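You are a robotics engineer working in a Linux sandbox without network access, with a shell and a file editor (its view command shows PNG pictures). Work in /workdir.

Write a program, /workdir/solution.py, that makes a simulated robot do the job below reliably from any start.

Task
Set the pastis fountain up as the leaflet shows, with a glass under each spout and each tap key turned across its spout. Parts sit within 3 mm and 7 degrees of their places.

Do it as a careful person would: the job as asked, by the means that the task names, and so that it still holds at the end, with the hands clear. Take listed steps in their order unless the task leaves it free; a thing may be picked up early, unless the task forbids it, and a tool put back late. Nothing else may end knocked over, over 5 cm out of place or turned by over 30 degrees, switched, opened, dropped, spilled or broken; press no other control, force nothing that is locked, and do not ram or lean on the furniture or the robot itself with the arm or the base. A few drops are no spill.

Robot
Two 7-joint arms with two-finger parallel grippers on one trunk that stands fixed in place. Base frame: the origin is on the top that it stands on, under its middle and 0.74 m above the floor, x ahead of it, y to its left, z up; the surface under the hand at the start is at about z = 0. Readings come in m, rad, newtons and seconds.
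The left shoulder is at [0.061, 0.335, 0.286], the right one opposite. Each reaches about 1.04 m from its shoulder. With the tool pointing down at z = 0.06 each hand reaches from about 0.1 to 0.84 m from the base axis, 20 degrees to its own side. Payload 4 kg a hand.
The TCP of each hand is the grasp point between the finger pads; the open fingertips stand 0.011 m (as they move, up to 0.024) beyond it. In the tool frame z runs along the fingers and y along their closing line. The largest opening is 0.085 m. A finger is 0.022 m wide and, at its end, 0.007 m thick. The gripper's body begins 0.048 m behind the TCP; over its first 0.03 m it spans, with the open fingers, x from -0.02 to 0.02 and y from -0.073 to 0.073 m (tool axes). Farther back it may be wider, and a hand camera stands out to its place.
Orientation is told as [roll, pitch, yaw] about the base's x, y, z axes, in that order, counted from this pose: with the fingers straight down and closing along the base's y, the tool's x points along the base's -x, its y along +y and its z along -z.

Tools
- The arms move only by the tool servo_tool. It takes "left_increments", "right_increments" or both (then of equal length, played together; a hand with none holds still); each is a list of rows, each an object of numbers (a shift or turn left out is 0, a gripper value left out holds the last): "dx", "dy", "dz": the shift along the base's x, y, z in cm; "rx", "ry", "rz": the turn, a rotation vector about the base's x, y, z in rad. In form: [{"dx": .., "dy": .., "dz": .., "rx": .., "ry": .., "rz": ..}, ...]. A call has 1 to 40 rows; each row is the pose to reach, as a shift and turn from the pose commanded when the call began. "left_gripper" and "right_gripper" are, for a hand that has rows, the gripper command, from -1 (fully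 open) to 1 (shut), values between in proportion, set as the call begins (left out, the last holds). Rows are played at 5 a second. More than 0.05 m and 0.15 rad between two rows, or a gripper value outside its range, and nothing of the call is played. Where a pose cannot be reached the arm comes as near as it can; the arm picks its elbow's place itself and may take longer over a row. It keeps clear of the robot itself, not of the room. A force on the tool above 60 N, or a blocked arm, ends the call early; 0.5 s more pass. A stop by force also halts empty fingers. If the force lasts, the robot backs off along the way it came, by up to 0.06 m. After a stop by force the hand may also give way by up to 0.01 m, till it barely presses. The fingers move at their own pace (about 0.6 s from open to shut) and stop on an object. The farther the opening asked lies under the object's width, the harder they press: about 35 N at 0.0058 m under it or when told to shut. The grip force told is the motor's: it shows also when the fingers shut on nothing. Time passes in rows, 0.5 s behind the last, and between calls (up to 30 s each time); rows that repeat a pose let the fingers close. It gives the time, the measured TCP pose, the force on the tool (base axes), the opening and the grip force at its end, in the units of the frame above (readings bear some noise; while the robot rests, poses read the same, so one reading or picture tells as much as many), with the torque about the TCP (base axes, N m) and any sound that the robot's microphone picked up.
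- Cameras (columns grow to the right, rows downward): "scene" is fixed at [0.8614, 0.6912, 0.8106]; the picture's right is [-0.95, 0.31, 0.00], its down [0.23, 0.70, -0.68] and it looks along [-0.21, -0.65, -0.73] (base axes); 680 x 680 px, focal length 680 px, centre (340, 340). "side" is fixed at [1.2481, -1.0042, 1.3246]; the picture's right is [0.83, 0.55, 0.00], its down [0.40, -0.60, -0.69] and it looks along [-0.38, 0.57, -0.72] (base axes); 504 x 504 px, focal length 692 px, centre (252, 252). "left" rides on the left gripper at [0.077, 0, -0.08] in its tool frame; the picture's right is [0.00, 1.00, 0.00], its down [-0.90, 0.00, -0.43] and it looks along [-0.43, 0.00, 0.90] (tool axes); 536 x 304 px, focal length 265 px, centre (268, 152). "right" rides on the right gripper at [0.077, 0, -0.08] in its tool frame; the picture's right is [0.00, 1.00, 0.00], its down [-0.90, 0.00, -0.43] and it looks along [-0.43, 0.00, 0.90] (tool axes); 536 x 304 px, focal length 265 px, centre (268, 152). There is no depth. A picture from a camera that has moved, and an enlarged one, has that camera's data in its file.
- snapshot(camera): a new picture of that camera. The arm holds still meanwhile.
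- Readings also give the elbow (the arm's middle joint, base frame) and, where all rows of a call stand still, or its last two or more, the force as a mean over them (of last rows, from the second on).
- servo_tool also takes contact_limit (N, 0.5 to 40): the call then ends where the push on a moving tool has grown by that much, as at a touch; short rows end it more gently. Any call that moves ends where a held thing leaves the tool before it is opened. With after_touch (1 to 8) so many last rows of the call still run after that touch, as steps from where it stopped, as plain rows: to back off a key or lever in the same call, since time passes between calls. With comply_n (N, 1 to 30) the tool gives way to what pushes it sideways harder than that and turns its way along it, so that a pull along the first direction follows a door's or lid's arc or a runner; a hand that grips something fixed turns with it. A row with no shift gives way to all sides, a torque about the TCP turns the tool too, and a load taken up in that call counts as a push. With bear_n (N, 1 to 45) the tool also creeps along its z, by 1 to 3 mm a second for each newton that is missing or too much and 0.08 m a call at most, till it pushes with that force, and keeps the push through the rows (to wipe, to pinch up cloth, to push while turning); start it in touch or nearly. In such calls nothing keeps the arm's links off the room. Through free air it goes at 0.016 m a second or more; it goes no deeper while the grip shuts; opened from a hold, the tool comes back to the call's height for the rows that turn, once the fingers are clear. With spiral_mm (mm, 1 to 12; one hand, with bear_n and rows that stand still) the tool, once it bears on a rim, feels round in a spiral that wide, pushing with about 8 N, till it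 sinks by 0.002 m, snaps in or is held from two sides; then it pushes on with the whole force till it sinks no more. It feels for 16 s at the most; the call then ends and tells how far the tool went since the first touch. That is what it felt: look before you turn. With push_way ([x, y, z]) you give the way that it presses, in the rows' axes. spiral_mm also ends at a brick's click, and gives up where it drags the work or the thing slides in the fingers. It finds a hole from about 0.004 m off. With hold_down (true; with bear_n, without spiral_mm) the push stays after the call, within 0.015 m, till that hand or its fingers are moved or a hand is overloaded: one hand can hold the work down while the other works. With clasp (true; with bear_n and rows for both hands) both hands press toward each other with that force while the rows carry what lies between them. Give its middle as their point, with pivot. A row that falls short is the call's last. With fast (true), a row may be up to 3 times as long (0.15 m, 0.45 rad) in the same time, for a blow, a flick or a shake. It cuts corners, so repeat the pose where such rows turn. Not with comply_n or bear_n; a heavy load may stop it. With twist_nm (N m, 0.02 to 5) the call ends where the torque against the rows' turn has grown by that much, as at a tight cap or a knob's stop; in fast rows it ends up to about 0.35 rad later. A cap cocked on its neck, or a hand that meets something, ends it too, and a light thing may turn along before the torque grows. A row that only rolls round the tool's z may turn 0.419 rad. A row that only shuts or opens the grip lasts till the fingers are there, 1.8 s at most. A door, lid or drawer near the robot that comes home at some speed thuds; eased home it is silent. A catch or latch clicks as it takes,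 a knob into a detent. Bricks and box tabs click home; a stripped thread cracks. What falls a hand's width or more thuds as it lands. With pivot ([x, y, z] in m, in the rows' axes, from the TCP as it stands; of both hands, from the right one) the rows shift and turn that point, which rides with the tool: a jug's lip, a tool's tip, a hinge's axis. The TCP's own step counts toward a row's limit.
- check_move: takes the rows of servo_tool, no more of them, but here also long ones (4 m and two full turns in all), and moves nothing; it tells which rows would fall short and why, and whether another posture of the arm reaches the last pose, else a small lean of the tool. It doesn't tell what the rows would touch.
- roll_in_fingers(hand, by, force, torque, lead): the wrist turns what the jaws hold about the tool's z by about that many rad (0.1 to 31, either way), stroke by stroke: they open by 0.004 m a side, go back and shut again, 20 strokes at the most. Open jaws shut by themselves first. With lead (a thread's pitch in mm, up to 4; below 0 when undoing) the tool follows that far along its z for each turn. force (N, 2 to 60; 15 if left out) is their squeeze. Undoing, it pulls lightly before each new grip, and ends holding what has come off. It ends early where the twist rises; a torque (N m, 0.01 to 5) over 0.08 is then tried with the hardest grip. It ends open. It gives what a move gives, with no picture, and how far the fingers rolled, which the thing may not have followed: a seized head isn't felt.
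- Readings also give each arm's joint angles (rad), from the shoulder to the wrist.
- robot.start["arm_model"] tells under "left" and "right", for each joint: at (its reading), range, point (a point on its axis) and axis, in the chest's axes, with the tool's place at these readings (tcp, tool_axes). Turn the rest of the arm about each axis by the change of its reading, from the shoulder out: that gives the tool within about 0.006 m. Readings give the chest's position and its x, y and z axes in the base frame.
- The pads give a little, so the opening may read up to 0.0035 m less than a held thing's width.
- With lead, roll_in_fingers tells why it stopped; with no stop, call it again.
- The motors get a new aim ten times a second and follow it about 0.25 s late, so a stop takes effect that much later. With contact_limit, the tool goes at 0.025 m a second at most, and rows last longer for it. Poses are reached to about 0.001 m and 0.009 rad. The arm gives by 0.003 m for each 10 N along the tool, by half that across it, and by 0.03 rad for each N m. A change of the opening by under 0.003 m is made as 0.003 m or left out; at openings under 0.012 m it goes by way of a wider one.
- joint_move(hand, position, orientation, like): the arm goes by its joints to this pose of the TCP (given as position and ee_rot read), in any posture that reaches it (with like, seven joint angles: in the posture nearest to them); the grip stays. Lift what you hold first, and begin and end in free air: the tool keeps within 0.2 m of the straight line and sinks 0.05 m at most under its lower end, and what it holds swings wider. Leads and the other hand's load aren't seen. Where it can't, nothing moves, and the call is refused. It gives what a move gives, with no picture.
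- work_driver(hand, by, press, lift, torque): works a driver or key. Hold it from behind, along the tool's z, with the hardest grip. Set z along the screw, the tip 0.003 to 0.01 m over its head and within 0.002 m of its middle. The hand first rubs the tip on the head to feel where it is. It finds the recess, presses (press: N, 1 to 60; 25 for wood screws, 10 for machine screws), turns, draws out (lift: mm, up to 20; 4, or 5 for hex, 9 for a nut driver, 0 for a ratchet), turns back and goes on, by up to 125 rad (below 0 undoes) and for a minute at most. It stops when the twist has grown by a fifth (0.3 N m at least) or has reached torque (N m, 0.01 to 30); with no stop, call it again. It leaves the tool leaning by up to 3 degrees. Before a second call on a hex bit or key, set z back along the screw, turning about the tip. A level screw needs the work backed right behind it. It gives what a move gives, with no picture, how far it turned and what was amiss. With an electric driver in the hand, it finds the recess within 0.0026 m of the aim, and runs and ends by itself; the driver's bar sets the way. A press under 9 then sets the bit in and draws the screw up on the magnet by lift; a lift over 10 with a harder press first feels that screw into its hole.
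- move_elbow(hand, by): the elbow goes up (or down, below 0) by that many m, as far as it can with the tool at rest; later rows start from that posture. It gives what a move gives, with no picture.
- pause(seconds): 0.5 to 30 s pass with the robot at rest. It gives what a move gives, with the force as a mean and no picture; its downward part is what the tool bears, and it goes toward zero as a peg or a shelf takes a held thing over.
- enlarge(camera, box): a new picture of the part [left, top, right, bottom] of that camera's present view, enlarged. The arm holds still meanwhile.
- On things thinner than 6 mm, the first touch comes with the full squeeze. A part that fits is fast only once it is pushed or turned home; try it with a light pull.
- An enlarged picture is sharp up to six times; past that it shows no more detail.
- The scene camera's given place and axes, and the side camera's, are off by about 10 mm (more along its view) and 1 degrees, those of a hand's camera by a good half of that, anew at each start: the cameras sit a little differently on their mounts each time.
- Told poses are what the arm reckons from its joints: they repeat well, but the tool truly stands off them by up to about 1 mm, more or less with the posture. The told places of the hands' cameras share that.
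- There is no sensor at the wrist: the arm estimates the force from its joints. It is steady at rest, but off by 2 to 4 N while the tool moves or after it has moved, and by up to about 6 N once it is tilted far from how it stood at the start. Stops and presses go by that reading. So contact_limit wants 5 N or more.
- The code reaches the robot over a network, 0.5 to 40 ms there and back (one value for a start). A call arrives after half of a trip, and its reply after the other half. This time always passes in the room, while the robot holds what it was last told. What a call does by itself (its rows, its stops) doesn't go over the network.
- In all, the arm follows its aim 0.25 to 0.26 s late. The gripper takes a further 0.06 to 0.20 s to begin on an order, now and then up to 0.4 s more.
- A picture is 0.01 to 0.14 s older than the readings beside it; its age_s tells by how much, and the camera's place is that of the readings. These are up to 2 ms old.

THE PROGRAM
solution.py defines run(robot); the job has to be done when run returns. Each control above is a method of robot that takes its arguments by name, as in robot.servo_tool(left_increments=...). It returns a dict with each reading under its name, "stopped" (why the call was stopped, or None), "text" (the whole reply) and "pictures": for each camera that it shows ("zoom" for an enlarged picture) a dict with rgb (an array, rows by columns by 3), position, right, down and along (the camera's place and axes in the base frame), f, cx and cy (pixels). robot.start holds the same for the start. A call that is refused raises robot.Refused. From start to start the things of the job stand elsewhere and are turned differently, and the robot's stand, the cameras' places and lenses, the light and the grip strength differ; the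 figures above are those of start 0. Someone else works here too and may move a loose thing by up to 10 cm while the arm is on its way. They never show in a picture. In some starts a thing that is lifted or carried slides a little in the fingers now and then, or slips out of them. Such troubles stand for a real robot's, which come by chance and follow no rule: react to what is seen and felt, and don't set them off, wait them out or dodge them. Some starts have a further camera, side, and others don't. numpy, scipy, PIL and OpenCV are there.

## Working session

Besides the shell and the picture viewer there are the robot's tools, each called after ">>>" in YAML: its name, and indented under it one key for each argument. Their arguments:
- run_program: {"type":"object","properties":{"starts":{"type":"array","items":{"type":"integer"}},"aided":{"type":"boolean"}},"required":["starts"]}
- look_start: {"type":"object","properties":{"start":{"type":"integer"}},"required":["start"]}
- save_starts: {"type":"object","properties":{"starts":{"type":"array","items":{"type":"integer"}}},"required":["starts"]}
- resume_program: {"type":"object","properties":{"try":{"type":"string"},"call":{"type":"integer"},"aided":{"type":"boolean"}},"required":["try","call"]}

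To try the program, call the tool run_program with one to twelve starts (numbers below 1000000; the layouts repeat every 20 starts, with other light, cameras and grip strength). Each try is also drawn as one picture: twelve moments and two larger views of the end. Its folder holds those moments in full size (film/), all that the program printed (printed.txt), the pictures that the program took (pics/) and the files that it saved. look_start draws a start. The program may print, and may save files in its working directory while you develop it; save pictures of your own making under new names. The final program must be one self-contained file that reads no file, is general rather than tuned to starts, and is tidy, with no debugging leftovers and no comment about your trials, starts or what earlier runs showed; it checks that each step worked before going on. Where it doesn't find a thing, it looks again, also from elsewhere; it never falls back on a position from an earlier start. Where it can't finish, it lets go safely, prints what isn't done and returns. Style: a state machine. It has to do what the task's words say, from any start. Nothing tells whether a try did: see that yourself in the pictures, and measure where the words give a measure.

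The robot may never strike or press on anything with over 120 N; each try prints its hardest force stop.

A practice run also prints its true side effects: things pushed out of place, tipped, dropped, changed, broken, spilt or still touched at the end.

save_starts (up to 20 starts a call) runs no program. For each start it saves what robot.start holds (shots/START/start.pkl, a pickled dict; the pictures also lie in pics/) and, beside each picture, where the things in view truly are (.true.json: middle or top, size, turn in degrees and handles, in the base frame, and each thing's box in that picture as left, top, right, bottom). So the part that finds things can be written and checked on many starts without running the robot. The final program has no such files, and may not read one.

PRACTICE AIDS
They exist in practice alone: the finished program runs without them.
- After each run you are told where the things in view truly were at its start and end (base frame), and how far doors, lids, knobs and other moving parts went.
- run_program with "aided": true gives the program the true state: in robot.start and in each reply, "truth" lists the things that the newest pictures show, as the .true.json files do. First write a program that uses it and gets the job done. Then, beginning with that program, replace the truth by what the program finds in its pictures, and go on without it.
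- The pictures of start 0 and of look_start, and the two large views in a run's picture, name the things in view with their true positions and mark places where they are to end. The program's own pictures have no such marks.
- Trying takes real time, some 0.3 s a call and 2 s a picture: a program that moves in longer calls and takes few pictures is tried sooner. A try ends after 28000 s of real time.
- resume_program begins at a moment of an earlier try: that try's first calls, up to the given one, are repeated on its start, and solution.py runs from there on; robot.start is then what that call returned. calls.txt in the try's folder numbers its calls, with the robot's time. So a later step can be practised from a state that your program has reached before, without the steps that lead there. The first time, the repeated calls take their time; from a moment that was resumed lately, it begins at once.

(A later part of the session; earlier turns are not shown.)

View /workdir/tmp/m.png

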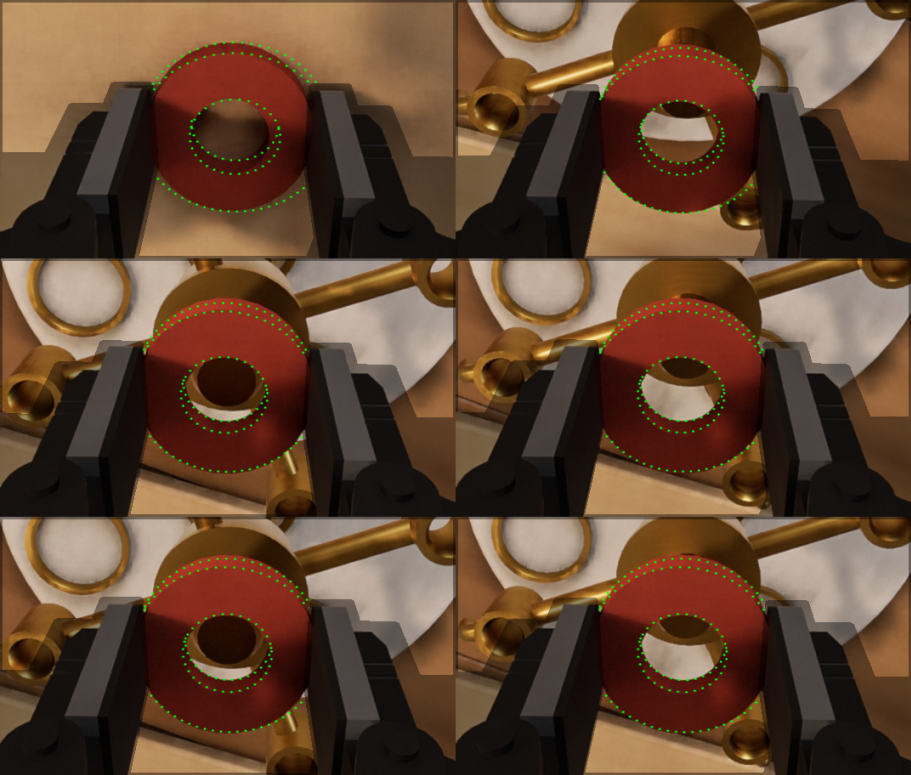

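```bash
cd /workdir && wc -l src/*.py && cat build.sh && cat src/00_head.py src/10_geom.py src/20_parts.py
```

```text
   13 src/00_head.py
  235 src/10_geom.py
  227 src/20_parts.py
  307 src/30_vision.py
  196 src/40_hand.py
  562 src/50_job.py
   50 src/90_dev.py
   25 src/91_drop.py
 1615 total
#!/bin/bash
cd /workdir
if [ "$1" = final ]; then cat src/[0-5]*.py | grep -vE '^\s*self\.(note|seen|surveyed|debug_recover)\(' > solution.py; else cat src/[0-5]*.py src/90_dev.py $1 > solution.py; fi
python3 -c "import solution" && wc -l solution.py; awk 'length>120 && NR<1460 {print "long", NR}' solution.py | head -5
"""Sets the pastis fountain up as its leaflet shows: stem, four glasses, crown, four tap keys turned across
their spouts, seal, globe, strainer and lid.

Each part has a simple model of its shape, whose edges are laid on the pictures of the hands' cameras. That
finds the parts on the table, tells how one sits in the fingers and where its place is, and checks it once
it is fitted. The class Job is the state machine; its usual round for one part is

    choose - approach - grasp - move_on - carry - sight - line_up - insert - release - verify.

A step that goes wrong leads to recover. A part that has fallen is looked for again (hunt), and one that
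lies on its side is stood up by passing it from hand to hand (hand_over).
"""

import copy
from dataclasses import dataclass

import cv2
import numpy as np
from scipy import ndimage
from scipy.optimize import least_squares
from scipy.spatial import ConvexHull, KDTree
from scipy.spatial.transform import Rotation

MM = 1e-3
UP = np.array([0.0, 0.0, 1.0])
TOOL_DOWN = np.diag([-1.0, 1.0, -1.0])


# ---------------------------------------------------------------- geometry

def unit(v):
    return v / (np.linalg.norm(v, axis=-1, keepdims=True) + 1e-12)


def turn(vector):
    return Rotation.from_rotvec(vector).as_matrix()


def turn_z(angle):
    return turn(UP * angle)


def turn_between(start, end):
    return Rotation.from_matrix(end @ start.T).as_rotvec()


def wrap(angle, period):
    return (angle + period / 2) % period - period / 2


class Pose:
    """A rigid placement: origin p, and axes in the columns of R."""

    def __init__(self, p=(0, 0, 0), R=None):
        self.p = np.array(p, float)
        self.R = np.eye(3) if R is None else np.array(R, float)

    def __matmul__(self, other):
        return Pose(self.apply(other.p), self.R @ other.R)

    def apply(self, points):
        return np.asarray(points) @ self.R.T + self.p

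    def local(self, points):
        return (np.asarray(points) - self.p) @ self.R

    def inverse(self):
        return Pose(-self.p @ self.R, self.R.T)

    def shifted(self, by):
        return Pose(self.p + by, self.R)

    def turned(self, vector, about):
        return Pose(about + turn(vector) @ (self.p - about), turn(vector) @ self.R)

    def raised(self, height):
        return self.shifted(UP * height)

    def backed(self, length):
        return self.shifted(-self.R[:, 2] * length)

    @property
    def yaw(self):
        return np.arctan2(-self.R[0, 1], self.R[1, 1])

    @property
    def tilt(self):
        return np.arccos(np.clip(self.R[2, 2], -1, 1))

    @property
    def lean(self):
        """The shortest turn from upright to this pose."""
        return unit(np.cross(UP, self.R[:, 2])) * self.tilt

    def stood_up(self):
        return self.turned(-self.lean, self.p)


def upright(p, yaw=0.0):
    return Pose(p, turn_z(yaw))


def blend(start, end, share):
    return Pose(start.p + share * (end.p - start.p), turn(share * turn_between(start.R, end.R)) @ start.R)


def angle_between(a, b):
    return np.linalg.norm(turn_between(a.R, b.R))


def apart(a, b):
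    """The distance between two poses, seen from above."""
    return np.linalg.norm((a.p - b.p)[:2])


# ---------------------------------------------------------------- shapes

def spread(counts):
    """Cuts each piece into that many bits; gives each bit's piece, and its middle (0 to 1) along the piece."""
    piece = np.repeat(np.arange(len(counts)), counts)
    return piece, np.concatenate([(np.arange(n) + 0.5) / max(n, 1) for n in counts])


class Turned:
    """A body of revolution. The profile is (radius, height) in mm, counter-clockwise;
    a third entry marks a circle that shows as an edge also where it is no outline."""

    CELL = 0.25 * MM

    def __init__(self, profile, pose=None, clear=False, spacing=2.0):
        self.pose, self.clear = pose or Pose(), clear
        self.profile = np.array([q[:2] for q in profile], float) * MM
        self.crease = np.array([len(q) > 2 for q in profile])
        self.step = np.roll(self.profile, -1, 0) - self.profile
        self.normals = unit(np.c_[self.step[:, 1], -self.step[:, 0]])
        self.circle, share = spread(4 * np.ceil(self.profile[:, 0] * np.pi / 2 / (spacing * MM)).astype(int))
        self.outward = np.c_[np.cos(2 * np.pi * share), np.sin(2 * np.pi * share)]
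        walls = (self.normals[:, 0] > 1e-6) * np.linalg.norm(self.step, axis=1)
        self.wall, self.share = spread(np.ceil(walls / (spacing * MM)).astype(int))
        radius, height = self.profile[self.circle].T
        self.rims = np.c_[self.outward * radius[:, None], height]
        self.corners = self.pose.apply(self.rims)
        self.low = np.array([0.0, self.profile[:, 1].min()]) - 4 * self.CELL
        cells = (self.profile - self.low) / self.CELL
        cells[self.profile[:, 0] == 0, 0] = -4
        mask = np.zeros(np.ceil(cells.max(0))[::-1].astype(int) + 4, np.uint8)
        cv2.fillPoly(mask, [np.round((cells - 0.5) * 16).astype(np.int32)], 1, shift=4)
        self.mask = ndimage.distance_transform_edt(mask) > 2.1

    def inside(self, points):
        q = self.pose.local(points)
        col = (np.hypot(q[..., 0], q[..., 1]) - self.low[0]) / self.CELL
        row = (q[..., 2] - self.low[1]) / self.CELL
        return self.mask[np.clip(row, 0, self.mask.shape[0] - 1).astype(int),
                         np.clip(col, 0, self.mask.shape[1] - 1).astype(int)]

    def edges(self, eye):
        """Points and tangents along the circles and outlines that are edges, seen from the eye."""
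        eye = self.pose.local(eye)
        sight = np.c_[self.outward @ eye[:2], np.full(len(self.rims), eye[2])] - self.profile[self.circle]
        before, after = ((sight * self.normals[i]).sum(1) > 0 for i in (self.circle - 1, self.circle))
        from_above = eye[2] > 0.5 * np.hypot(*eye[:2])
        shown = (before != after) | (self.crease[self.circle] & (before | (self.clear and from_above)))
        if self.clear and not from_above:  # seen edge-on, the circles of a glass would outweigh its outline
            shown &= np.arange(len(shown)) % 3 == 0
        points, tangents = [self.rims[shown]], [self.outward[shown] @ [[0, 1, 0], [-1, 0, 0]]]
        start, step, normal = self.profile[self.wall], self.step[self.wall], self.normals[self.wall]
        cosine = (start[:, 0] - normal[:, 1] * (eye[2] - start[:, 1]) / normal[:, 0]) / (np.hypot(*eye[:2]) + 1e-9)
        shown = np.abs(cosine) < 1
        spot, step = (start + self.share[:, None] * step)[shown], step[shown]
        for side in (-1, 1):
            angle = np.arctan2(eye[1], eye[0]) + side * np.arccos(cosine[shown])
            outward = np.c_[np.cos(angle), np.sin(angle)]
            points.append(np.c_[outward * spot[:, :1], spot[:, 1]])
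            tangents.append(unit(np.c_[outward * step[:, :1], step[:, 1]]))
        return self.pose.apply(np.vstack(points)), np.vstack(tangents) @ self.pose.R.T


class Block:
    """A convex body from its corners in mm."""

    clear = False

    def __init__(self, corners, creases=True, spacing=1.5):
        self.corners, self.creases = np.array(corners, float) * MM, creases
        hull = ConvexHull(self.corners)
        self.planes = hull.equations
        points, tangents, faces = [], [], []
        for i, simplex in enumerate(hull.simplices):
            for k, j in enumerate(hull.neighbors[i]):
                if j > i and self.planes[i, :3] @ self.planes[j, :3] < 0.999:
                    a, b = self.corners[np.delete(simplex, k)]
                    count = int(np.linalg.norm(b - a) / (spacing * MM))
                    for n in range(count):
                        points.append(a + (b - a) * (n + 1) / (count + 1))
                        tangents.append(unit(b - a))
                        faces.append((i, j))
        self.points, self.tangents, self.faces = np.array(points), np.array(tangents), np.array(faces)

    def inside(self, points):
        return (points @ self.planes[:, :3].T + self.planes[:, 3]).max(-1) < -0.3 * MM

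    def edges(self, eye):
        facing = (self.planes[:, :3] @ eye + self.planes[:, 3] > 0)[self.faces].sum(1)
        shown = (facing == 1) | (self.creases & (facing == 2))
        return self.points[shown], self.tangents[shown]


def box(xs, ys, zs):
    return [(x, y, z) for x in xs for y in ys for z in zs]


class Shape:
    """A part made of bodies; its origin is the middle of its underside."""

    def __init__(self, *bodies):
        self.bodies = bodies
        self.corners = np.vstack([body.corners for body in bodies])
        self.middle = (self.corners.min(0) + self.corners.max(0)) / 2
        self.height = self.corners[:, 2].max()
        self.radius = np.linalg.norm(self.corners[:, :2], axis=1).max()
        self.core = np.linalg.norm(bodies[0].corners[:, :2], axis=1).max()
        self.opaque = [body for body in bodies if not body.clear]
        self.bounds = np.array([(body.corners.min(0), body.corners.max(0)) for body in self.opaque])

    def hides(self, points, eye):
        """Which of the points lie behind the opaque bodies, seen from the eye."""
        hidden = np.zeros(len(points), bool)
        if not self.opaque:
            return hidden
        way = unit(eye - points)
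        walls = (self.bounds[:, :, None] - points) / (way + 1e-12)
        enters = np.maximum(walls.min(1).max(-1), 0.5 * MM)
        leaves = np.minimum(walls.max(1).min(-1), np.linalg.norm(eye - points, axis=1))
        for body, enter, leave in zip(self.opaque, enters, leaves):
            hit = np.flatnonzero((leave > enter) & ~hidden)
            if len(hit):
                steps = np.linspace(0, 1, int(np.clip((leave - enter)[hit].max() / (0.6 * MM), 4, 150)))
                along = enter[hit, None] + (leave - enter)[hit, None] * steps
                hidden[hit] = body.inside(points[hit, None] + along[..., None] * way[hit, None]).any(1)
        return hidden

    def seen_from(self, eye, most=2000):
        """Points and tangents along the edges that show from the eye."""
        points, tangents = (np.vstack(column) for column in zip(*(body.edges(eye) for body in self.bodies)))
        pick = np.linspace(0, len(points) - 1, min(most, len(points))).astype(int)
        pick = pick[~self.hides(points[pick], eye)]
        return points[pick], tangents[pick]


# ---------------------------------------------------------------- the fountain's parts

TABLE, BOARD, MARBLE = 0.0, 12 * MM, 16 * MM
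QUARTER = np.pi / 2
DIAGONALS = [turn_z(QUARTER * (k + 0.5)) for k in range(4)]


def rod(start, end, radius):
    along = unit(end - start)
    across = unit(np.cross(along, [0.3, 0.7, 0.1]))
    length = np.linalg.norm(end - start)
    return Turned([(0, 0), (radius, 0), (radius, length), (0, length)],
                  Pose(start * MM, np.c_[across, np.cross(along, across), along]))


def foot_shape():
    ring = [(20.4, 16, 1), (23.9, 16, 1), (23.9, 20.6), (21.4, 20.6)]
    return Shape(Turned([(0, 0), (114, 0), (114, 13.4), (112.4, 16), (0, 16)], spacing=4),
                 Turned([(0, 16), (27.9, 16, 1), (26.8, 19.5), (0, 19.5)]),
                 Block(box((-5.5, 5.5), (-5.5, 5.5), (19.5, 42.3))),
                 *(Turned(ring, Pose(R[:, 0] * 80 * MM)) for R in DIAGONALS))


def stem_shape():
    return Shape(Turned([(0, 0), (22, 0, 1), (22, 3.4), (14.1, 24.7), (7.9, 30.2), (12, 39.2), (12.9, 40.2),
                         (12, 41.2), (12, 55), (12.9, 56), (12, 57), (7.1, 76.6), (14, 85.6), (14, 88.7, 1),
                         (0, 88.7)]),
                 Block(box((-5.4, 5.4), (-5.4, 5.4), (88.7, 102)), spacing=1.0))


def glass_shape():
    return Shape(Turned([(0, 0), (18.4, 0), (19.1, 1.5), (19, 10), (21.8, 33.7, 1), (21.95, 35.1, 1),
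                         (25.9, 74, 1), (24, 74, 1), (16.85, 11.8, 1), (0, 11.8)], clear=True))


def crown_shape():
    bodies = [Turned([(0, 0), (16.6, 0), (19, 3.3), (19, 15.2), (21, 22.2), (21, 25, 1), (9, 25), (9, 42),
                      (7, 46, 1), (0, 46)])]
    tap = [(0, 6), (8.95, 6), (8.95, 24, 1), (6.6, 24, 1), (5, 21), (5, 8), (0, 8)]
    for out in (R[:, 0] for R in DIAGONALS):
        bodies += [Turned(tap, Pose(out * 60 * MM)),
                   rod(out * 17 + UP * 14, out * 53 + UP * 14, 3.7),
                   rod(out * 67 + UP * 14, out * 75.7 + UP * 13, 2.9),
                   rod(out * 77.9 + UP * 11.5, out * 80.1 + UP * 5, 2.9)]
    return Shape(*bodies)


def key_shape():
    wing = [(5, 2.9, 18.6), (13, 2.9, 28.5), (11.8, 2.9, 34.6), (10.6, 2.2, 36.9)]
    return Shape(Turned([(0, 0), (3.4, 0), (4.7, 2.6), (4.7, 16), (7.9, 16), (7.9, 17.7), (0, 19.5)], spacing=1.1),
                 Block([q for x, y, z in wing for q in box((-x, x), (-y, y), (z,))], creases=False, spacing=1.0))


def seal_shape():
    return Shape(Turned([(9.95, 0, 1), (21, 0, 1), (21, 5, 1), (9.95, 5, 1)]))


def globe_shape():
    slopes = np.linspace(-np.arccos(22.5 / 54.9), np.arccos(28 / 54.9), 17)
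    belly = list(zip(54.9 * np.cos(slopes), 56.5 + 44.5 * np.sin(slopes)))
    return Shape(Turned([(9.55, 0), (22.5, 0), (22.5, 16, 1), (9.55, 16, 1)]),
                 Turned([(0, 16), *belly, (28, 110, 1), (25, 110, 1), (25, 95), (0, 95)], clear=True))


def strainer_shape():
    return Shape(Turned([(0, 0), (21, 0), (24.35, 5.5), (24.35, 28), (28.5, 28), (28.5, 30), (27, 30), (27, 41, 1),
                         (25, 41, 1), (25, 30), (22.4, 30), (22.4, 3.3), (0, 3.3)]))


def lid_shape():
    return Shape(Turned([(0, 0), (22.3, 0), (24.15, 3.1), (24.15, 8), (29, 8), (29, 9), (20.2, 16), (4, 19.3),
                         (4, 23.2), (7.9, 24.2), (7.9, 32.5), (5.9, 35), (0, 35)]))


def is_brass(r, g, b):
    return b < 0.6 * g < 0.6 * r


def is_black(r, g, b):
    return max(r, g, b) < 90


def is_red(r, g, b):
    return r > 1.5 * max(g, b)


def is_steel(r, g, b):
    return b > 0.45 * r and b > 0.58 * g


def spots(radius, height):
    return np.array([turn_z(k * QUARTER / 2) @ [radius, 0, height] for k in range(8)]) * MM


def waists(*sizes):
    """Grips on a lying part, from their place on its axis and their width in mm, and their turn in quarters.
    Each comes both ways round. Only the first leaves the part's top free for the other hand."""
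    return tuple((z * MM, width * MM, (quarters + flip) * QUARTER) for z, width, quarters in sizes for flip in (0, 2))


@dataclass(eq=False)
class Kind:
    """A kind of part: how it looks, and how it is gripped and fitted. Lengths are in m."""

    name: str
    shape: Shape
    period: float = 0.0     # the turn after which it looks the same; 0 if it is round
    colour: tuple = ()      # a test of red, green and blue, and the spots where it holds
    plain: float = 0.7      # how well its edges agree with a picture of it, as a rule
    stands: float = BOARD   # the height of its underside where it is laid out
    width: float = 0.0      # across the fingers
    give: float = 0.0       # how far it may squash between them
    opening: float = 0.0    # of the fingers before and after the grip
    pinch: float = 0.0      # height of the fingertips over its underside
    ahead: float = 0.0      # how far it is held toward the hand's camera, so that more of it shows
    depth: float = 0.0      # how far it sinks from the mouth of its place to its seat
    play: float = 0.6 * MM  # how far it may be off its line as it enters
    stand_off: float = 0.0  # how far aside it is held so that its place shows
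    drop: float = 0.0       # how far over its seat it is let go
    tilts: tuple = ()       # at which it may come to rest after a fall, in rad
    waists: tuple = ()      # where it can be gripped when it lies


FOOT = Kind("foot", foot_shape(), QUARTER, plain=0.85, stands=TABLE)
STEM = Kind("stem", stem_shape(), QUARTER, (is_brass, spots(6, 60)), 0.7,
            width=0.0121, opening=0.030, pinch=0.091, depth=0.0225, play=0.45 * MM, stand_off=0.035,
            tilts=(0.15, 1.665), waists=waists((48, 25.8, 0), (87, 28, 0), (8, 44, 0)))
GLASS = Kind("glass", glass_shape(), 0, (), 0.6,
             width=0.0515, opening=0.070, pinch=0.057, depth=0.005, play=0.8 * MM, stand_off=0.045,
             tilts=(0.15, 1.477), waists=waists((20, 43, 0), (60, 51, 0)))
CROWN = Kind("crown", crown_shape(), QUARTER, (is_brass, spots(14, 22)), 0.65,
             width=0.0415, opening=0.060, pinch=0.009, depth=0.0137, play=0.45 * MM, stand_off=0.035)
KEY = Kind("tap key", key_shape(), np.pi, (is_black, spots(0.5, 30)), 0.7, stands=0.014,
           width=0.0059, opening=0.026, pinch=0.022, ahead=0.002, depth=0.016, stand_off=0.015, drop=2.5 * MM,
           tilts=(1.344, 1.815), waists=waists((2, 9.4, 0), (28, 26, 0), (18.5, 36.8, 1)))
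SEAL = Kind("seal", seal_shape(), 0, (is_red, spots(15.5, 4)), 0.85, stands=0.022,
            width=0.0408, give=0.005, opening=0.058, pinch=-0.002, depth=0.021, stand_off=0.035, drop=2.5 * MM,
            tilts=(0.3, 0.55))
GLOBE = Kind("globe", globe_shape(), 0, (), 0.65,
             width=0.0573, opening=0.075, pinch=0.097, depth=0.016, stand_off=0.080,
             tilts=(0.15, 0.66, 0.94, 1.22))
STRAINER = Kind("strainer", strainer_shape(), 0, (is_steel, spots(12, 25)), 0.8,
                width=0.0573, opening=0.072, pinch=0.0315, depth=0.028, stand_off=0.050,
                tilts=(0.2, 1.39), waists=waists((10, 48.7, 0), (20, 43, 1)))
LID = Kind("lid", lid_shape(), 0, (is_brass, spots(21, 13)), 0.75,
           width=0.0161, opening=0.035, pinch=0.022, depth=0.008, stand_off=0.050, drop=0.3 * MM, tilts=(0.25,))
LOOSE_KINDS = (STEM, GLASS, CROWN, KEY, SEAL, GLOBE, STRAINER, LID)


@dataclass(eq=False)
class Place:
    """Where a part belongs: on which earlier place, and how it sits in that part's frame."""

    kind: Kind
    base: "Place"
    seat: Pose

    @property
    def on_foot(self):
        return self.base.on_foot @ self.seat if self.base else self.seat


def leaflet():
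    """The places in the order of the leaflet's steps."""
    foot = Place(FOOT, None, Pose())
    stem = Place(STEM, foot, Pose(UP * 19.7 * MM))
    glasses = [Place(GLASS, foot, Pose(R @ [80 * MM, 0, 16 * MM])) for R in DIAGONALS]
    crown = Place(CROWN, stem, Pose(UP * 88.3 * MM))
    keys = [Place(KEY, crown, Pose(R @ [60 * MM, 0, 8 * MM], R @ turn_z(QUARTER))) for R in DIAGONALS]
    seal = Place(SEAL, crown, Pose(UP * 25 * MM))
    globe = Place(GLOBE, crown, Pose(UP * 30 * MM))
    strainer = Place(STRAINER, globe, Pose(UP * 82 * MM))
    lid = Place(LID, strainer, Pose(UP * 33 * MM))
    return [foot, stem, *glasses, crown, *keys, seal, globe, strainer, lid]


@dataclass(eq=False)
class Part:
    """A part as it was last seen."""

    kind: Kind
    pose: Pose
    waist: tuple = ()       # where it is to be gripped if it lies
    tries: int = 0          # how often the fingers have come for it since they last held it

    @property
    def corners(self):
        return self.pose.apply(self.kind.shape.corners)

    @property
    def middle(self):
        return self.pose.apply(self.kind.shape.middle)

    @property
    def bottom(self):
        return np.array([*self.middle[:2], self.corners[:, 2].min()])

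    @property
    def heading(self):
        """The way that its top points, seen from above."""
        return np.arctan2(self.pose.R[1, 2], self.pose.R[0, 2])

    @property
    def lies(self):
        return bool(self.kind.waists) and self.pose.tilt > 1.1

    @property
    def leans(self):
        """Whether it is a round part that rests at a slant."""
        return not self.kind.period and not self.lies and self.pose.tilt > 0.25

    @property
    def width(self):
        return self.waist[1] if self.lies else self.kind.width

    @property
    def opening(self):
        return max(self.kind.opening, self.width + 0.014)

    def overlaps(self, other):
        """Whether the two would fill the same room."""
        mine, theirs = self.kind.shape, other.kind.shape
        if np.linalg.norm((self.middle - other.middle)[:2]) < 0.6 * (mine.core + theirs.core):
            return self.corners[:, 2].min() < other.pose.apply(theirs.bodies[0].corners)[:, 2].max() - 3 * MM
        return False
```

```bash
cd /workdir && cat src/40_hand.py
```

```text
# ---------------------------------------------------------------- moving

FULL_OPENING = 0.085
TOUCH, FIRM = 6.0, 12.0
POSTURE = np.array([-0.4, 0.5, -0.9, 1.5, 0.4, 1.4, 2.4])


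class Trouble(Exception):
    """A step did not go as it should."""


def fingertip(width):
    """How far the fingertips stand beyond the TCP at that opening."""
    swing = (width / 2 - 0.005) / 0.057
    return 0.024 - 0.0526 * (1 - np.sqrt(1 - swing ** 2))


def finger_blocks(width):
    """The corners, in the tool frame, of three convex pieces for each finger."""
    tip, half = fingertip(width) / MM, width / 2 / MM
    pieces = [box((-11, 11), (half, half + 8), (tip - 39, tip - 0.5)),
              box((-9, 9), (half + 6, half + 16), (tip - 45, tip - 6)),
              box((-20, 20), (half + 1, half + 22), (tip - 38,)) + box((-20, 20), (5, 74), (-50,))]
    return [np.array(piece) * [MM, side * MM, MM] for piece in pieces for side in (-1, 1)]


def room(points, opening):
    """How far the nearest of these points, in the tool frame, lies from the hand or from its way up."""
    half = opening / 2
    pieces = np.array([(0, 0.011, half + 0.016, fingertip(opening)), (0, 0.02, half + 0.035, -0.02),
                       (0, 0.04, 0.075, -0.045), (0.077, 0.025, 0.045, -0.06)])[:, :, None]
    middle, depth, breadth, bottom = pieces.transpose(1, 0, 2)
    x, y, z = points.T
    return np.max([np.abs(x - middle) - depth, np.abs(y) - breadth, z - bottom], axis=0).min()


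def pointing_down(position, yaw):
    return Pose(position, turn_z(yaw) @ TOOL_DOWN)


class Hand:
    """One arm with its gripper and camera."""

    def __init__(self, robot, side):
        self.robot, self.side = robot, side
        self.sign = 1 if side == "left" else -1
        self.take_readings(robot.start)
        self.aim = self.pose
        self.load, self.load_width = None, 0.0
        self.mount = Pose()
        self.camera = View(robot.start["pictures"][side])
        self.lens = self.pose.inverse() @ self.camera.told
        model = robot.start["arm_model"][side]
        joints = np.array(model["point"])
        self.shoulder = joints[1] + robot.start["chest position"]
        self.wrist = -UP * np.linalg.norm(joints[5] - model["tcp"])
        self.reach = np.linalg.norm(joints[3] - joints[1]) + np.linalg.norm(joints[5] - joints[3]) - 0.008
        self.rest = pointing_down(self.shoulder + [0.42, self.sign * 0.08, 0.03], self.sign * 0.8)

    def take_readings(self, reply):
        position, angles, self.width, self.squeeze, self.joints = (
            reply[f"{self.side}_{name}"] for name in ("position", "ee_rot", "width", "grasp_force", "joint angles"))
        self.pose = Pose(position, Rotation.from_euler("xyz", angles).as_matrix() @ TOOL_DOWN)

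    @property
    def holds(self):
        return self.width > self.load_width - 3 * MM and self.squeeze > 2

    @property
    def load_pose(self):
        return self.pose @ self.load.pose

    def yaw_of(self, pose):
        """The tool's yaw, counted within this wrist's range."""
        return self.sign * POSTURE[6] + wrap(pose.yaw - self.sign * POSTURE[6], 2 * np.pi)

    def reaches(self, pose):
        """Whether the arm is long enough for a pose, and its wrist can bend and turn that far."""
        arm = pose.apply(self.wrist) - self.shoulder
        stretch = np.linalg.norm(arm) / self.reach
        bend = np.arccos(unit(arm) @ pose.R[:, 2]) - 0.7 * np.arccos(min(stretch, 1))
        return stretch < 1 and bend < 2.1 and abs(self.sign * self.yaw_of(pose) - POSTURE[6]) < 2.7

    def within_reach(self, pose):
        """The pose, drawn toward the shoulder on its level as far as is needed to reach it."""
        arm = pose.apply(self.wrist) - self.shoulder
        excess = np.linalg.norm(arm[:2]) - np.sqrt(self.reach ** 2 - arm[2] ** 2)
        return pose.shifted(-unit(arm * [1, 1, 0]) * max(0.0, excess))

    def play(self, poses, opening=None, **options):
        """Goes through the poses, one for each row. Tells why the robot stopped early, if it did."""
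        steps = [np.r_[(pose.p - self.aim.p) * 100, turn_between(self.aim.R, pose.R)] for pose in poses]
        options[f"{self.side}_increments"] = [dict(zip(("dx", "dy", "dz", "rx", "ry", "rz"), map(float, step)))
                                              for step in steps]
        if opening is not None:
            options[f"{self.side}_gripper"] = float(np.clip(1 - 2 * opening / FULL_OPENING, -1, 1))
        reply = self.robot.servo_tool(**options)
        self.take_readings(reply)
        exact = not reply["stopped"] and "bear_n" not in options and np.linalg.norm(self.pose.p - poses[-1].p) < 4 * MM
        self.aim = blend(poses[-1], self.pose, 0.25) if exact else self.pose
        if self.load and not self.holds:
            raise Trouble(f"the {self.load.kind.name} has left the fingers")
        return reply["stopped"]

    def line(self, start, goal, stride):
        """Rows from one pose to another that begin and end gently."""
        spin = self.yaw_of(goal) - self.yaw_of(start)
        unspun = Pose(goal.p, turn_z(-spin) @ goal.R)
        rows = max(np.linalg.norm(goal.p - start.p) / stride,
                   (abs(spin) + np.linalg.norm(turn_between(start.R, unspun.R))) / 0.11)
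        shares = np.linspace(0, 1, int(np.ceil(1.3 * rows + 1e-6)) + 1)[1:]
        poses = []
        for share in shares - 0.3 * np.sin(2 * np.pi * shares) / (2 * np.pi):
            pose = blend(start, unspun, share)
            poses.append(Pose(pose.p, turn_z(spin * share) @ pose.R))
        return poses

    def go(self, *goals, opening=None):
        """Moves through free air by way of these poses, and comes to rest."""
        poses = [self.aim]
        for goal in goals:
            if np.linalg.norm(goal.p - poses[-1].p) > 0.5 * MM or angle_between(goal, poses[-1]) > 0.01:
                poses += self.line(poses[-1], goal, 0.025 if self.load else 0.04)
        poses = poses[1:] + [goals[-1]]
        for first in range(0, len(poses), 24):
            stopped = self.play(poses[first:first + 24], opening)
            if stopped or np.linalg.norm(self.pose.p - poses[:first + 24][-1].p) > 5 * MM:
                raise Trouble(f"the {self.side} hand did not get there: {stopped or 'out of reach'}")

    def feel(self, goal, stride=4 * MM):
        """Moves slowly to a pose; tells whether it touched something on the way."""
        poses = self.line(self.aim, goal, max(stride, np.linalg.norm(goal.p - self.aim.p) / 28))
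        return bool(self.play(poses + [goal], contact_limit=TOUCH))

    def set_fingers(self, opening):
        self.play([self.aim], opening)

    def take(self, part, grip):
        """Moves to a grip and closes the fingers, which bring the part into line with them."""
        if self.feel(grip):
            raise Trouble(f"the fingers met something beside the {part.kind.name}")
        for under in (4 * MM, 8 * MM):
            self.set_fingers(part.width - under)
            self.play([self.aim] * 2)
            if not -3 * MM - part.kind.give < self.width - part.width < 3 * MM:
                raise Trouble(f"the fingers missed the {part.kind.name}")
            if self.squeeze > FIRM:
                break
        self.load, self.load_width = Part(part.kind, grip.inverse() @ part.pose), self.width
        self.load.pose.p[::2] = self.pose.local(part.pose.p)[::2]

    def let_go(self, opening):
        self.load = None
        self.set_fingers(opening)

    def unwind(self):
        """Brings an arm that is wound the other way round into its usual posture, high over the table."""
        if np.abs(self.joints - POSTURE).max() > 2.5:
            high = pointing_down(self.shoulder + [0.46, 0, 0.14], 0.0)
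            self.go(self.aim.raised(high.p[2] - self.aim.p[2]), high)
            self.take_readings(self.robot.joint_move(hand=self.side, position=high.p.tolist(),
                                                     orientation=[0, 0, 0], like=POSTURE.tolist()))
            self.aim = self.pose

    def zoom(self, points, margin):
        """An enlarged view of some points, with a margin about them."""
        self.camera.told, self.camera.mount = self.pose @ self.lens, self.mount
        pixels, size = self.camera.project(points), np.array(self.camera.free.shape[::-1])
        half = np.ptp(pixels, axis=0) / 2 + margin * self.camera.scale(points.mean(0))
        half = np.clip(max(half / size), 1 / 12, 0.5) * size
        middle = np.clip((pixels.min(0) + pixels.max(0)) / 2, half, size - half)
        corners = [int(round(v)) for v in (*(middle - half), *(middle + half))]
        return self.view_of(self.robot.enlarge(camera=self.side, box=corners)["pictures"]["zoom"])

    def look(self, part):
        return self.zoom(part.corners, 10 * MM)

    def look_near(self, point, radius):
        return self.zoom(point[None], radius)

    def look_around(self):
        return self.view_of(self.robot.snapshot(camera=self.side)["pictures"][self.side])

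    def view_of(self, picture):
        """The view in a new picture. The camera's told place on the tool shifts a little with the posture,
        and the load goes with it."""
        view = View(picture, self.mount)
        before, self.lens = self.lens, self.pose.inverse() @ view.told
        if self.load:
            self.load.pose = self.lens @ before.inverse() @ self.load.pose
        return view.covered(self.pose.apply(block) for block in finger_blocks(self.width))

    def past_load(self, view):
        return view.covered((self.load_pose.apply(body.corners) for body in self.load.kind.shape.bodies), 4 * MM)
```

```bash
cd /workdir && sed -n 1,330p src/50_job.py
```

```text
# ---------------------------------------------------------------- the job

CLEARANCE = 0.02
SURE = 0.7
MOST_SETBACKS = 16
WORK_AREA = np.array([0.55, 0.0, 0.0]), 0.32
SIDE = 0.29


class Job:
    """The state machine. Each state is a method that returns the next state, or None at the end."""

    def __init__(self, robot):
        self.robot = robot
        self.hands = [Hand(robot, "left"), Hand(robot, "right")]
        self.places = leaflet()
        self.fitted, self.loose, self.holders = {}, [], []
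        self.foot_seen_by = {}
        self.hand, self.place, self.part, self.lost = self.hands[0], None, None, None
        self.resume, self.in_doubt = self.get_ready, False
        self.setbacks, self.setbacks_at_grasp = 0, 0

    def run(self):
        state = self.get_ready
        while state:
            try:
                state = state()
            except (Trouble, self.robot.Refused) as trouble:
                print(f"{state.__name__}: {trouble}")
                self.setbacks += 1
                state = self.recover if self.setbacks < MOST_SETBACKS + 8 else None
        left = [place.kind.name for place in self.places if place not in self.fitted]
        print("Not done: " + ", ".join(left) if left else "The fountain is set up.")

    # what is known of the table

    @property
    def foot(self):
        return self.fitted[self.places[0]]

    def parts(self, but=None):
        return [part for part in (*self.fitted.values(), *self.loose) if part is not but]

    def missing(self, kind):
        return sum(place.kind is kind for place in self.places) > sum(part.kind is kind for part in self.parts())

    def open_places(self):
        """The empty places, but for those that the crown or the globe has put out of reach."""
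        first = max(self.places.index(place) for place in self.fitted if place.kind in (FOOT, CROWN, GLOBE))
        return [place for place in self.places[first:] if place not in self.fitted]

    def hand_for(self, point):
        return self.hands[int(point[1] < self.foot.pose.p[1])]

    def other(self, hand):
        return self.hands[self.hands[0] is hand]

    def seat(self, place):
        """Where a place's part belongs, from where the part under it is."""
        base = self.fitted[place.base].pose
        if place.kind in (STEM, CROWN):
            base = upright(base.p, self.foot.pose.yaw)
        return base @ place.seat

    def target(self, place):
        """The seat, shifted within its play toward where it is meant to be over the foot."""
        seat = self.seat(place)
        off = ((self.foot_seen_by[self.hand] @ place.on_foot).p - seat.p) * [1, 1, 0]
        return seat.shifted(unit(off) * min(np.linalg.norm(off), 0.45 * MM))

    # ways through the room

    def top_near(self, start, end, radius):
        """The highest point of the parts within a radius of a way, seen from above."""
        way, top = (end - start)[:2], BOARD
        for corners in (part.corners for part in self.parts()):
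            along = np.clip((corners - start)[:, :2] @ way / (way @ way + 1e-9), 0, 1)
            near = np.linalg.norm((corners - start)[:, :2] - along[:, None] * way, axis=1) < radius
            top = max(top, corners[near, 2].max(initial=BOARD))
        return top

    def clear_height(self, hand, start, end):
        """The least height of the TCP at which the hand and its load pass over everything on a way."""
        below, radius = 0.025, hand.width / 2 + 0.02
        if hand.load:
            below = max(below, hand.load.corners[:, 2].max())
            radius = max(radius, np.linalg.norm(hand.load.corners[:, :2], axis=1).max())
        return CLEARANCE + max(self.top_near(start, end, radius + 0.025) + below, self.top_near(start, end, 0.125))

    def cross(self, hand, goal, opening=None):
        """Up, across and down to a pose."""
        self.hand, start = hand, pointing_down(hand.aim.p, hand.aim.yaw)
        height = self.clear_height(hand, start.p, goal.p)
        corners = [hand.within_reach(pose.raised(max(0, height - pose.p[2]))) for pose in (start, goal)]
        hand.go(*corners, goal, opening=opening)

    def park(self, hand):
        if apart(hand.aim, hand.rest) > 0.01:
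            self.cross(hand, hand.rest)

    def travel(self, hand, goal, opening=None):
        """Crosses to a pose, with the other hand out of the way."""
        self.park(self.other(hand))
        self.cross(hand, goal, opening)

    def look_out(self, hand, point, yaw, height, slant):
        """Takes the TCP to that height, where the camera sees a point at a slant from straight down."""
        pose = pointing_down([*point[:2], height], hand.sign * yaw)
        back = (pose.apply(hand.lens.p)[2] - point[2]) * np.tan(slant) - hand.lens.p[0]
        pose = hand.within_reach(pose.shifted(pose.R[:, 0] * back))
        pose.p[2] = max(height, self.clear_height(hand, pose.p, pose.p))
        self.travel(hand, hand.within_reach(pose), FULL_OPENING)

    def free_pose(self, hand, part):
        """Where a hand can set the part that it holds down on its board, far from all else and with room for
        the fingers. A lying part is laid with room at its first waist, too; any other is stood upright."""
        def crowding(laid):
            cramps = [self.cramp(hand, laid, laid.pose @ hand.load.pose.inverse())]
            if laid.lies:
                again = Part(laid.kind, laid.pose, laid.kind.waists[0])
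                cramps.append(self.cramp(hand, again, self.best_grip(hand, again)))
            return max(-things.query(laid.corners[::5, :2])[0].min() / 2, *cramps)

        things = KDTree(np.vstack([other.corners for other in self.parts()] + self.holders)[:, :2])
        points = self.foot.pose.p + [0, hand.sign * SIDE, BOARD] + grid(0.08, 0.02)
        points = points[np.argsort(-things.query(points[:, :2])[0])[:12]]
        rest = part.pose if part.lies else Pose()
        turned = [Part(part.kind, Pose(R=turn_z(k * QUARTER / 2) @ rest.R)) for k in range(8)]
        return min((Part(part.kind, each.pose.shifted(point - each.bottom), part.waist)
                    for point in points for each in turned), key=crowding).pose

    def tool_yaws(self, hand, kind, yaw):
        """The yaws of the tool that suit a part turned by that yaw, the handiest first."""
        period = kind.period or np.pi / 8
        yaws = wrap(yaw if kind.period else 0, period) + period * np.arange(-10, 11)
        yaws = [y for y in yaws if -0.25 < hand.sign * y < np.pi + 0.25]
        return sorted(yaws, key=lambda y: abs(hand.sign * y - 1.0))

    # getting to know the table

    def get_ready(self):
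        for hand in self.hands:
            self.hand = hand
            hand.unwind()
        self.resume = self.find_foot
        return self.find_foot

    def views_of_table(self):
        for hand in self.hands if not self.setbacks else ():
            yield View(self.robot.start["pictures"][hand.side])
        for hand in self.hands:
            self.look_out(hand, WORK_AREA[0], 0.5 * (self.setbacks % 3), 0.33, 0.2)
            yield hand.look_around()

    def find_foot(self):
        for view in self.views_of_table():
            for score, foot in search(FOOT, [view], *WORK_AREA, most=3)[:1]:
                self.note("foot", score)
                if score > SURE:
                    self.fitted[self.places[0]] = foot
                    return self.calibrate
        raise Trouble("the foot is not found")

    def calibrate(self):
        """Finds how each hand's camera sits on its mount, from views all round the foot."""
        for hand in self.hands:
            views, poses = [], []
            for yaw, aside in ((0.0, 0.12), (0.0, -0.02), (1.5, 0.0), (3.0, 0.0)):
                self.look_out(hand, self.foot.pose.p + [0, hand.sign * aside, 0], yaw, 0.2, 0.35)
                view = hand.look_near(self.foot.pose.p, 0.135)
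                pose = search(FOOT, [view], self.foot.pose.p, 0.04, most=1)[0][1].pose
                pose = upright(pose.p, self.foot.pose.yaw + wrap(pose.yaw - self.foot.pose.yaw, QUARTER))
                for reach in (6 * MM, 3 * MM):
                    pose = fit(FOOT.shape, pose, [view], [0.01] * 3 + [0.03] * 3, reach)
                self.seen("calibrate", FOOT, pose, view, likeness(Part(FOOT, pose), [view]))
                if likeness(Part(FOOT, pose), [view]) < SURE:
                    raise Trouble("the foot is not where it was")
                views.append(view)
                poses.append(pose)
            mount, foot, misfit = solve_mount(views, poses)
            self.note("mount", misfit)
            if misfit > 1.5 * MM:
                raise Trouble("the views of the foot do not agree")
            hand.mount, self.foot.pose, self.foot_seen_by[hand] = mount, foot, foot
        self.resume = self.choose
        return self.survey

    def examine(self, part):
        """Takes a close look at a resting part and corrects its pose. Tells whether it is there."""
        view, others = self.hand.look(part), self.parts(but=part)
        part.pose = refine(part, [view], others)
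        self.seen("examine", part.kind, part.pose, view, likeness(part, [view], others), others)
        return likeness(part, [view], others) > SURE

    def study(self, part):
        """Finds how a part that may have fallen rests, from close by on two sides. Gives its likeness."""
        hand, views, others = self.hand_for(part.middle), [], self.parts()
        for yaw in np.array([1.7, 0.1]) + 0.5 * (self.setbacks % 3):
            self.look_out(hand, part.middle, yaw, part.corners[:, 2].max() + 0.1, 0.35)
            views.append(hand.look(part))
        part.pose = refine_fallen(part, views, others)
        self.seen("study", part.kind, part.pose, views, likeness(part, views, others), others)
        return likeness(part, views, others) * has_colour(part, views)

    def scout(self, kinds, centre, half, fallen=False):
        """Searches a square from two sides for missing parts. Gives the likely finds, the best first."""
        hand, views, finds = self.hand_for(centre), [], []
        for yaw in np.array([0.0, 1.5]) + 0.5 * (self.setbacks % 3):
            self.look_out(hand, centre, yaw, 0.30, 0.3)
            views.append(hand.look_near(centre, half))
        self.surveyed(centre, views)
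        for kind in filter(self.missing, kinds):
            finds += search(kind, views, centre, half, self.parts(), 8 if kind in (GLASS, KEY) else 4, fallen=fallen)
        return [part for score, part in sorted(finds, key=lambda find: -find[0]) if score > 0.45]

    def is_new(self, part):
        return self.missing(part.kind) and not any(part.overlaps(other) for other in self.parts())

    def survey(self):
        """Looks over each hand's side of the foot for the loose parts."""
        for hand in self.hands:
            for part in self.scout(LOOSE_KINDS, self.foot.pose.p + [0, hand.sign * SIDE, 0], 0.2):
                if self.is_new(part) and self.examine(part):
                    self.loose.append(part)
        self.holders = [part.pose.p * [1, 1, 0] + spots(12, 30) for part in self.loose if part.kind in (KEY, SEAL)]
        return self.choose

    def find_on_seat(self, kind):
        """The part, if it was lost over a place of its kind and has dropped into it."""
        for seat in (self.seat(place) for place in self.open_places() if place.kind is kind):
            for part in Part(kind, seat), Part(kind, seat.raised(0.6 * kind.depth)):
                if self.lost and apart(self.lost, seat) < 0.05 and self.study(part) > SURE:
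                    return part
        return None

    def find_on_table(self, kind):
        """The part, sought first where it was lost and then all over the table."""
        squares = [(self.foot.pose.p + [0, aside, 0], 0.2) for aside in (SIDE, -SIDE, 0)]
        if self.lost:
            squares.insert(0, (self.lost.p * [1, 1, 0], 0.14))
        best, found = SURE, None
        for centre, half in squares:
            for part in self.scout([kind], centre, half, fallen=True)[:4] if not found else ():
                score = self.study(part) if best < 0.9 else 0
                if score > best and self.is_new(part):
                    best, found = score, part
        return found

    def hunt(self):
        """Looks for the part that is wanted next and is missing."""
        kind = self.place.kind
        part = self.find_on_seat(kind) or self.find_on_table(kind)
        if not part:
            self.setbacks += 3
            raise Trouble(f"the {kind.name} is not found")
        self.loose.append(part)
        self.lost = None
        return self.choose

    # taking a part

    def choose(self):
        """Takes the next step of the leaflet; of like parts, the one nearest to a place of its kind."""
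        empty = self.open_places()
        if self.in_doubt or not empty:
            return self.inspect
        self.place = empty[0]
        if self.missing(self.place.kind):
            return self.hunt
        pairs = [(place, part) for place in empty for part in self.loose if place.kind is part.kind is self.place.kind]
        self.place, self.part = min(pairs, key=lambda pair: pair[1].lies + apart(self.seat(pair[0]), pair[1].pose))
        return self.approach

    def grips(self, hand, part):
        """The tool poses for taking a part, the handiest first: by its top, or by its waist if it lies.
        The tool follows a leaning part only part of the way, and less far at each further try."""
        kind, pose = part.kind, part.pose
        if part.lies:
            waist = pose.apply(UP * part.waist[0])
            tips = max(part.bottom[2] + 2 * MM, waist[2] - 0.012)
            return [pointing_down([*waist[:2], tips + fingertip(part.width)], part.heading + part.waist[2])]
        if part.leans:
            slant = min(pose.tilt, 0.45 / max(part.tries, 1))
            tips = pose.apply(UP * (kind.pinch + 0.011 * np.sin(pose.tilt - slant)))
            return [pointing_down(tips + UP * fingertip(kind.width), yaw).turned(unit(pose.lean) * slant, tips)
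                    for yaw in (part.heading, part.heading + np.pi)]
        over = [kind.ahead, 0, kind.pinch + fingertip(kind.width)]
        return [pointing_down(pose.p + turn_z(yaw) @ over, yaw).turned(pose.lean, pose.p)
                for yaw in self.tool_yaws(hand, kind, pose.stood_up().yaw)]

    def cramp(self, hand, part, grip):
        """How badly the open fingers lack room at a grip; below 0 where they have some."""
        points = np.vstack([other.corners for other in self.parts(but=part)] + (self.holders if part.lies else []))
        return (not hand.reaches(grip.raised(0.05))) - min(room(grip.local(points), part.opening), 0.012)

    def best_grip(self, hand, part):
        return min(self.grips(hand, part), key=lambda grip: self.cramp(hand, part, grip))

    def best_waist(self, hand, part):
        """The first waist of a lying part that leaves the fingers room; at each further try, the next best."""
        def cramp(waist):
            part.waist = waist
            return max(self.cramp(hand, part, self.best_grip(hand, part)), -2 * MM)
        return sorted(part.kind.waists, key=cramp)[part.tries % len(part.kind.waists)]

    def nearest_grip(self, hand, part, tool):
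        return min(self.grips(hand, part), key=lambda grip: angle_between(grip, tool))

    def approach(self):
        """Comes down over the part, until two looks in a row show it in one place.
        For a part near the middle, the hands take turns at further tries."""
        part, kind = self.part, self.part.kind
        hand = self.hand_for(part.middle + [0, (0, 0.08, -0.08)[part.tries % 3], 0])
        if part.lies:
            part.waist = self.best_waist(hand, part)
        part.tries += 1
        grip = self.best_grip(hand, part)
        self.travel(hand, grip.raised(max(self.clear_height(hand, grip.p, grip.p) - grip.p[2], 0.05)), part.opening)
        for look in range(5):
            before = part.pose
            if not self.examine(part):
                self.loose.remove(part)
                self.lost = before
                raise Trouble(f"the {kind.name} is not where it was")
            if look and apart(before, part.pose) < 1.5 * MM:
                return self.grasp
            grip = self.best_grip(hand, part)
            hover = grip.backed(part.corners[:, 2].max() + 0.012 + fingertip(part.width) - grip.p[2])
```

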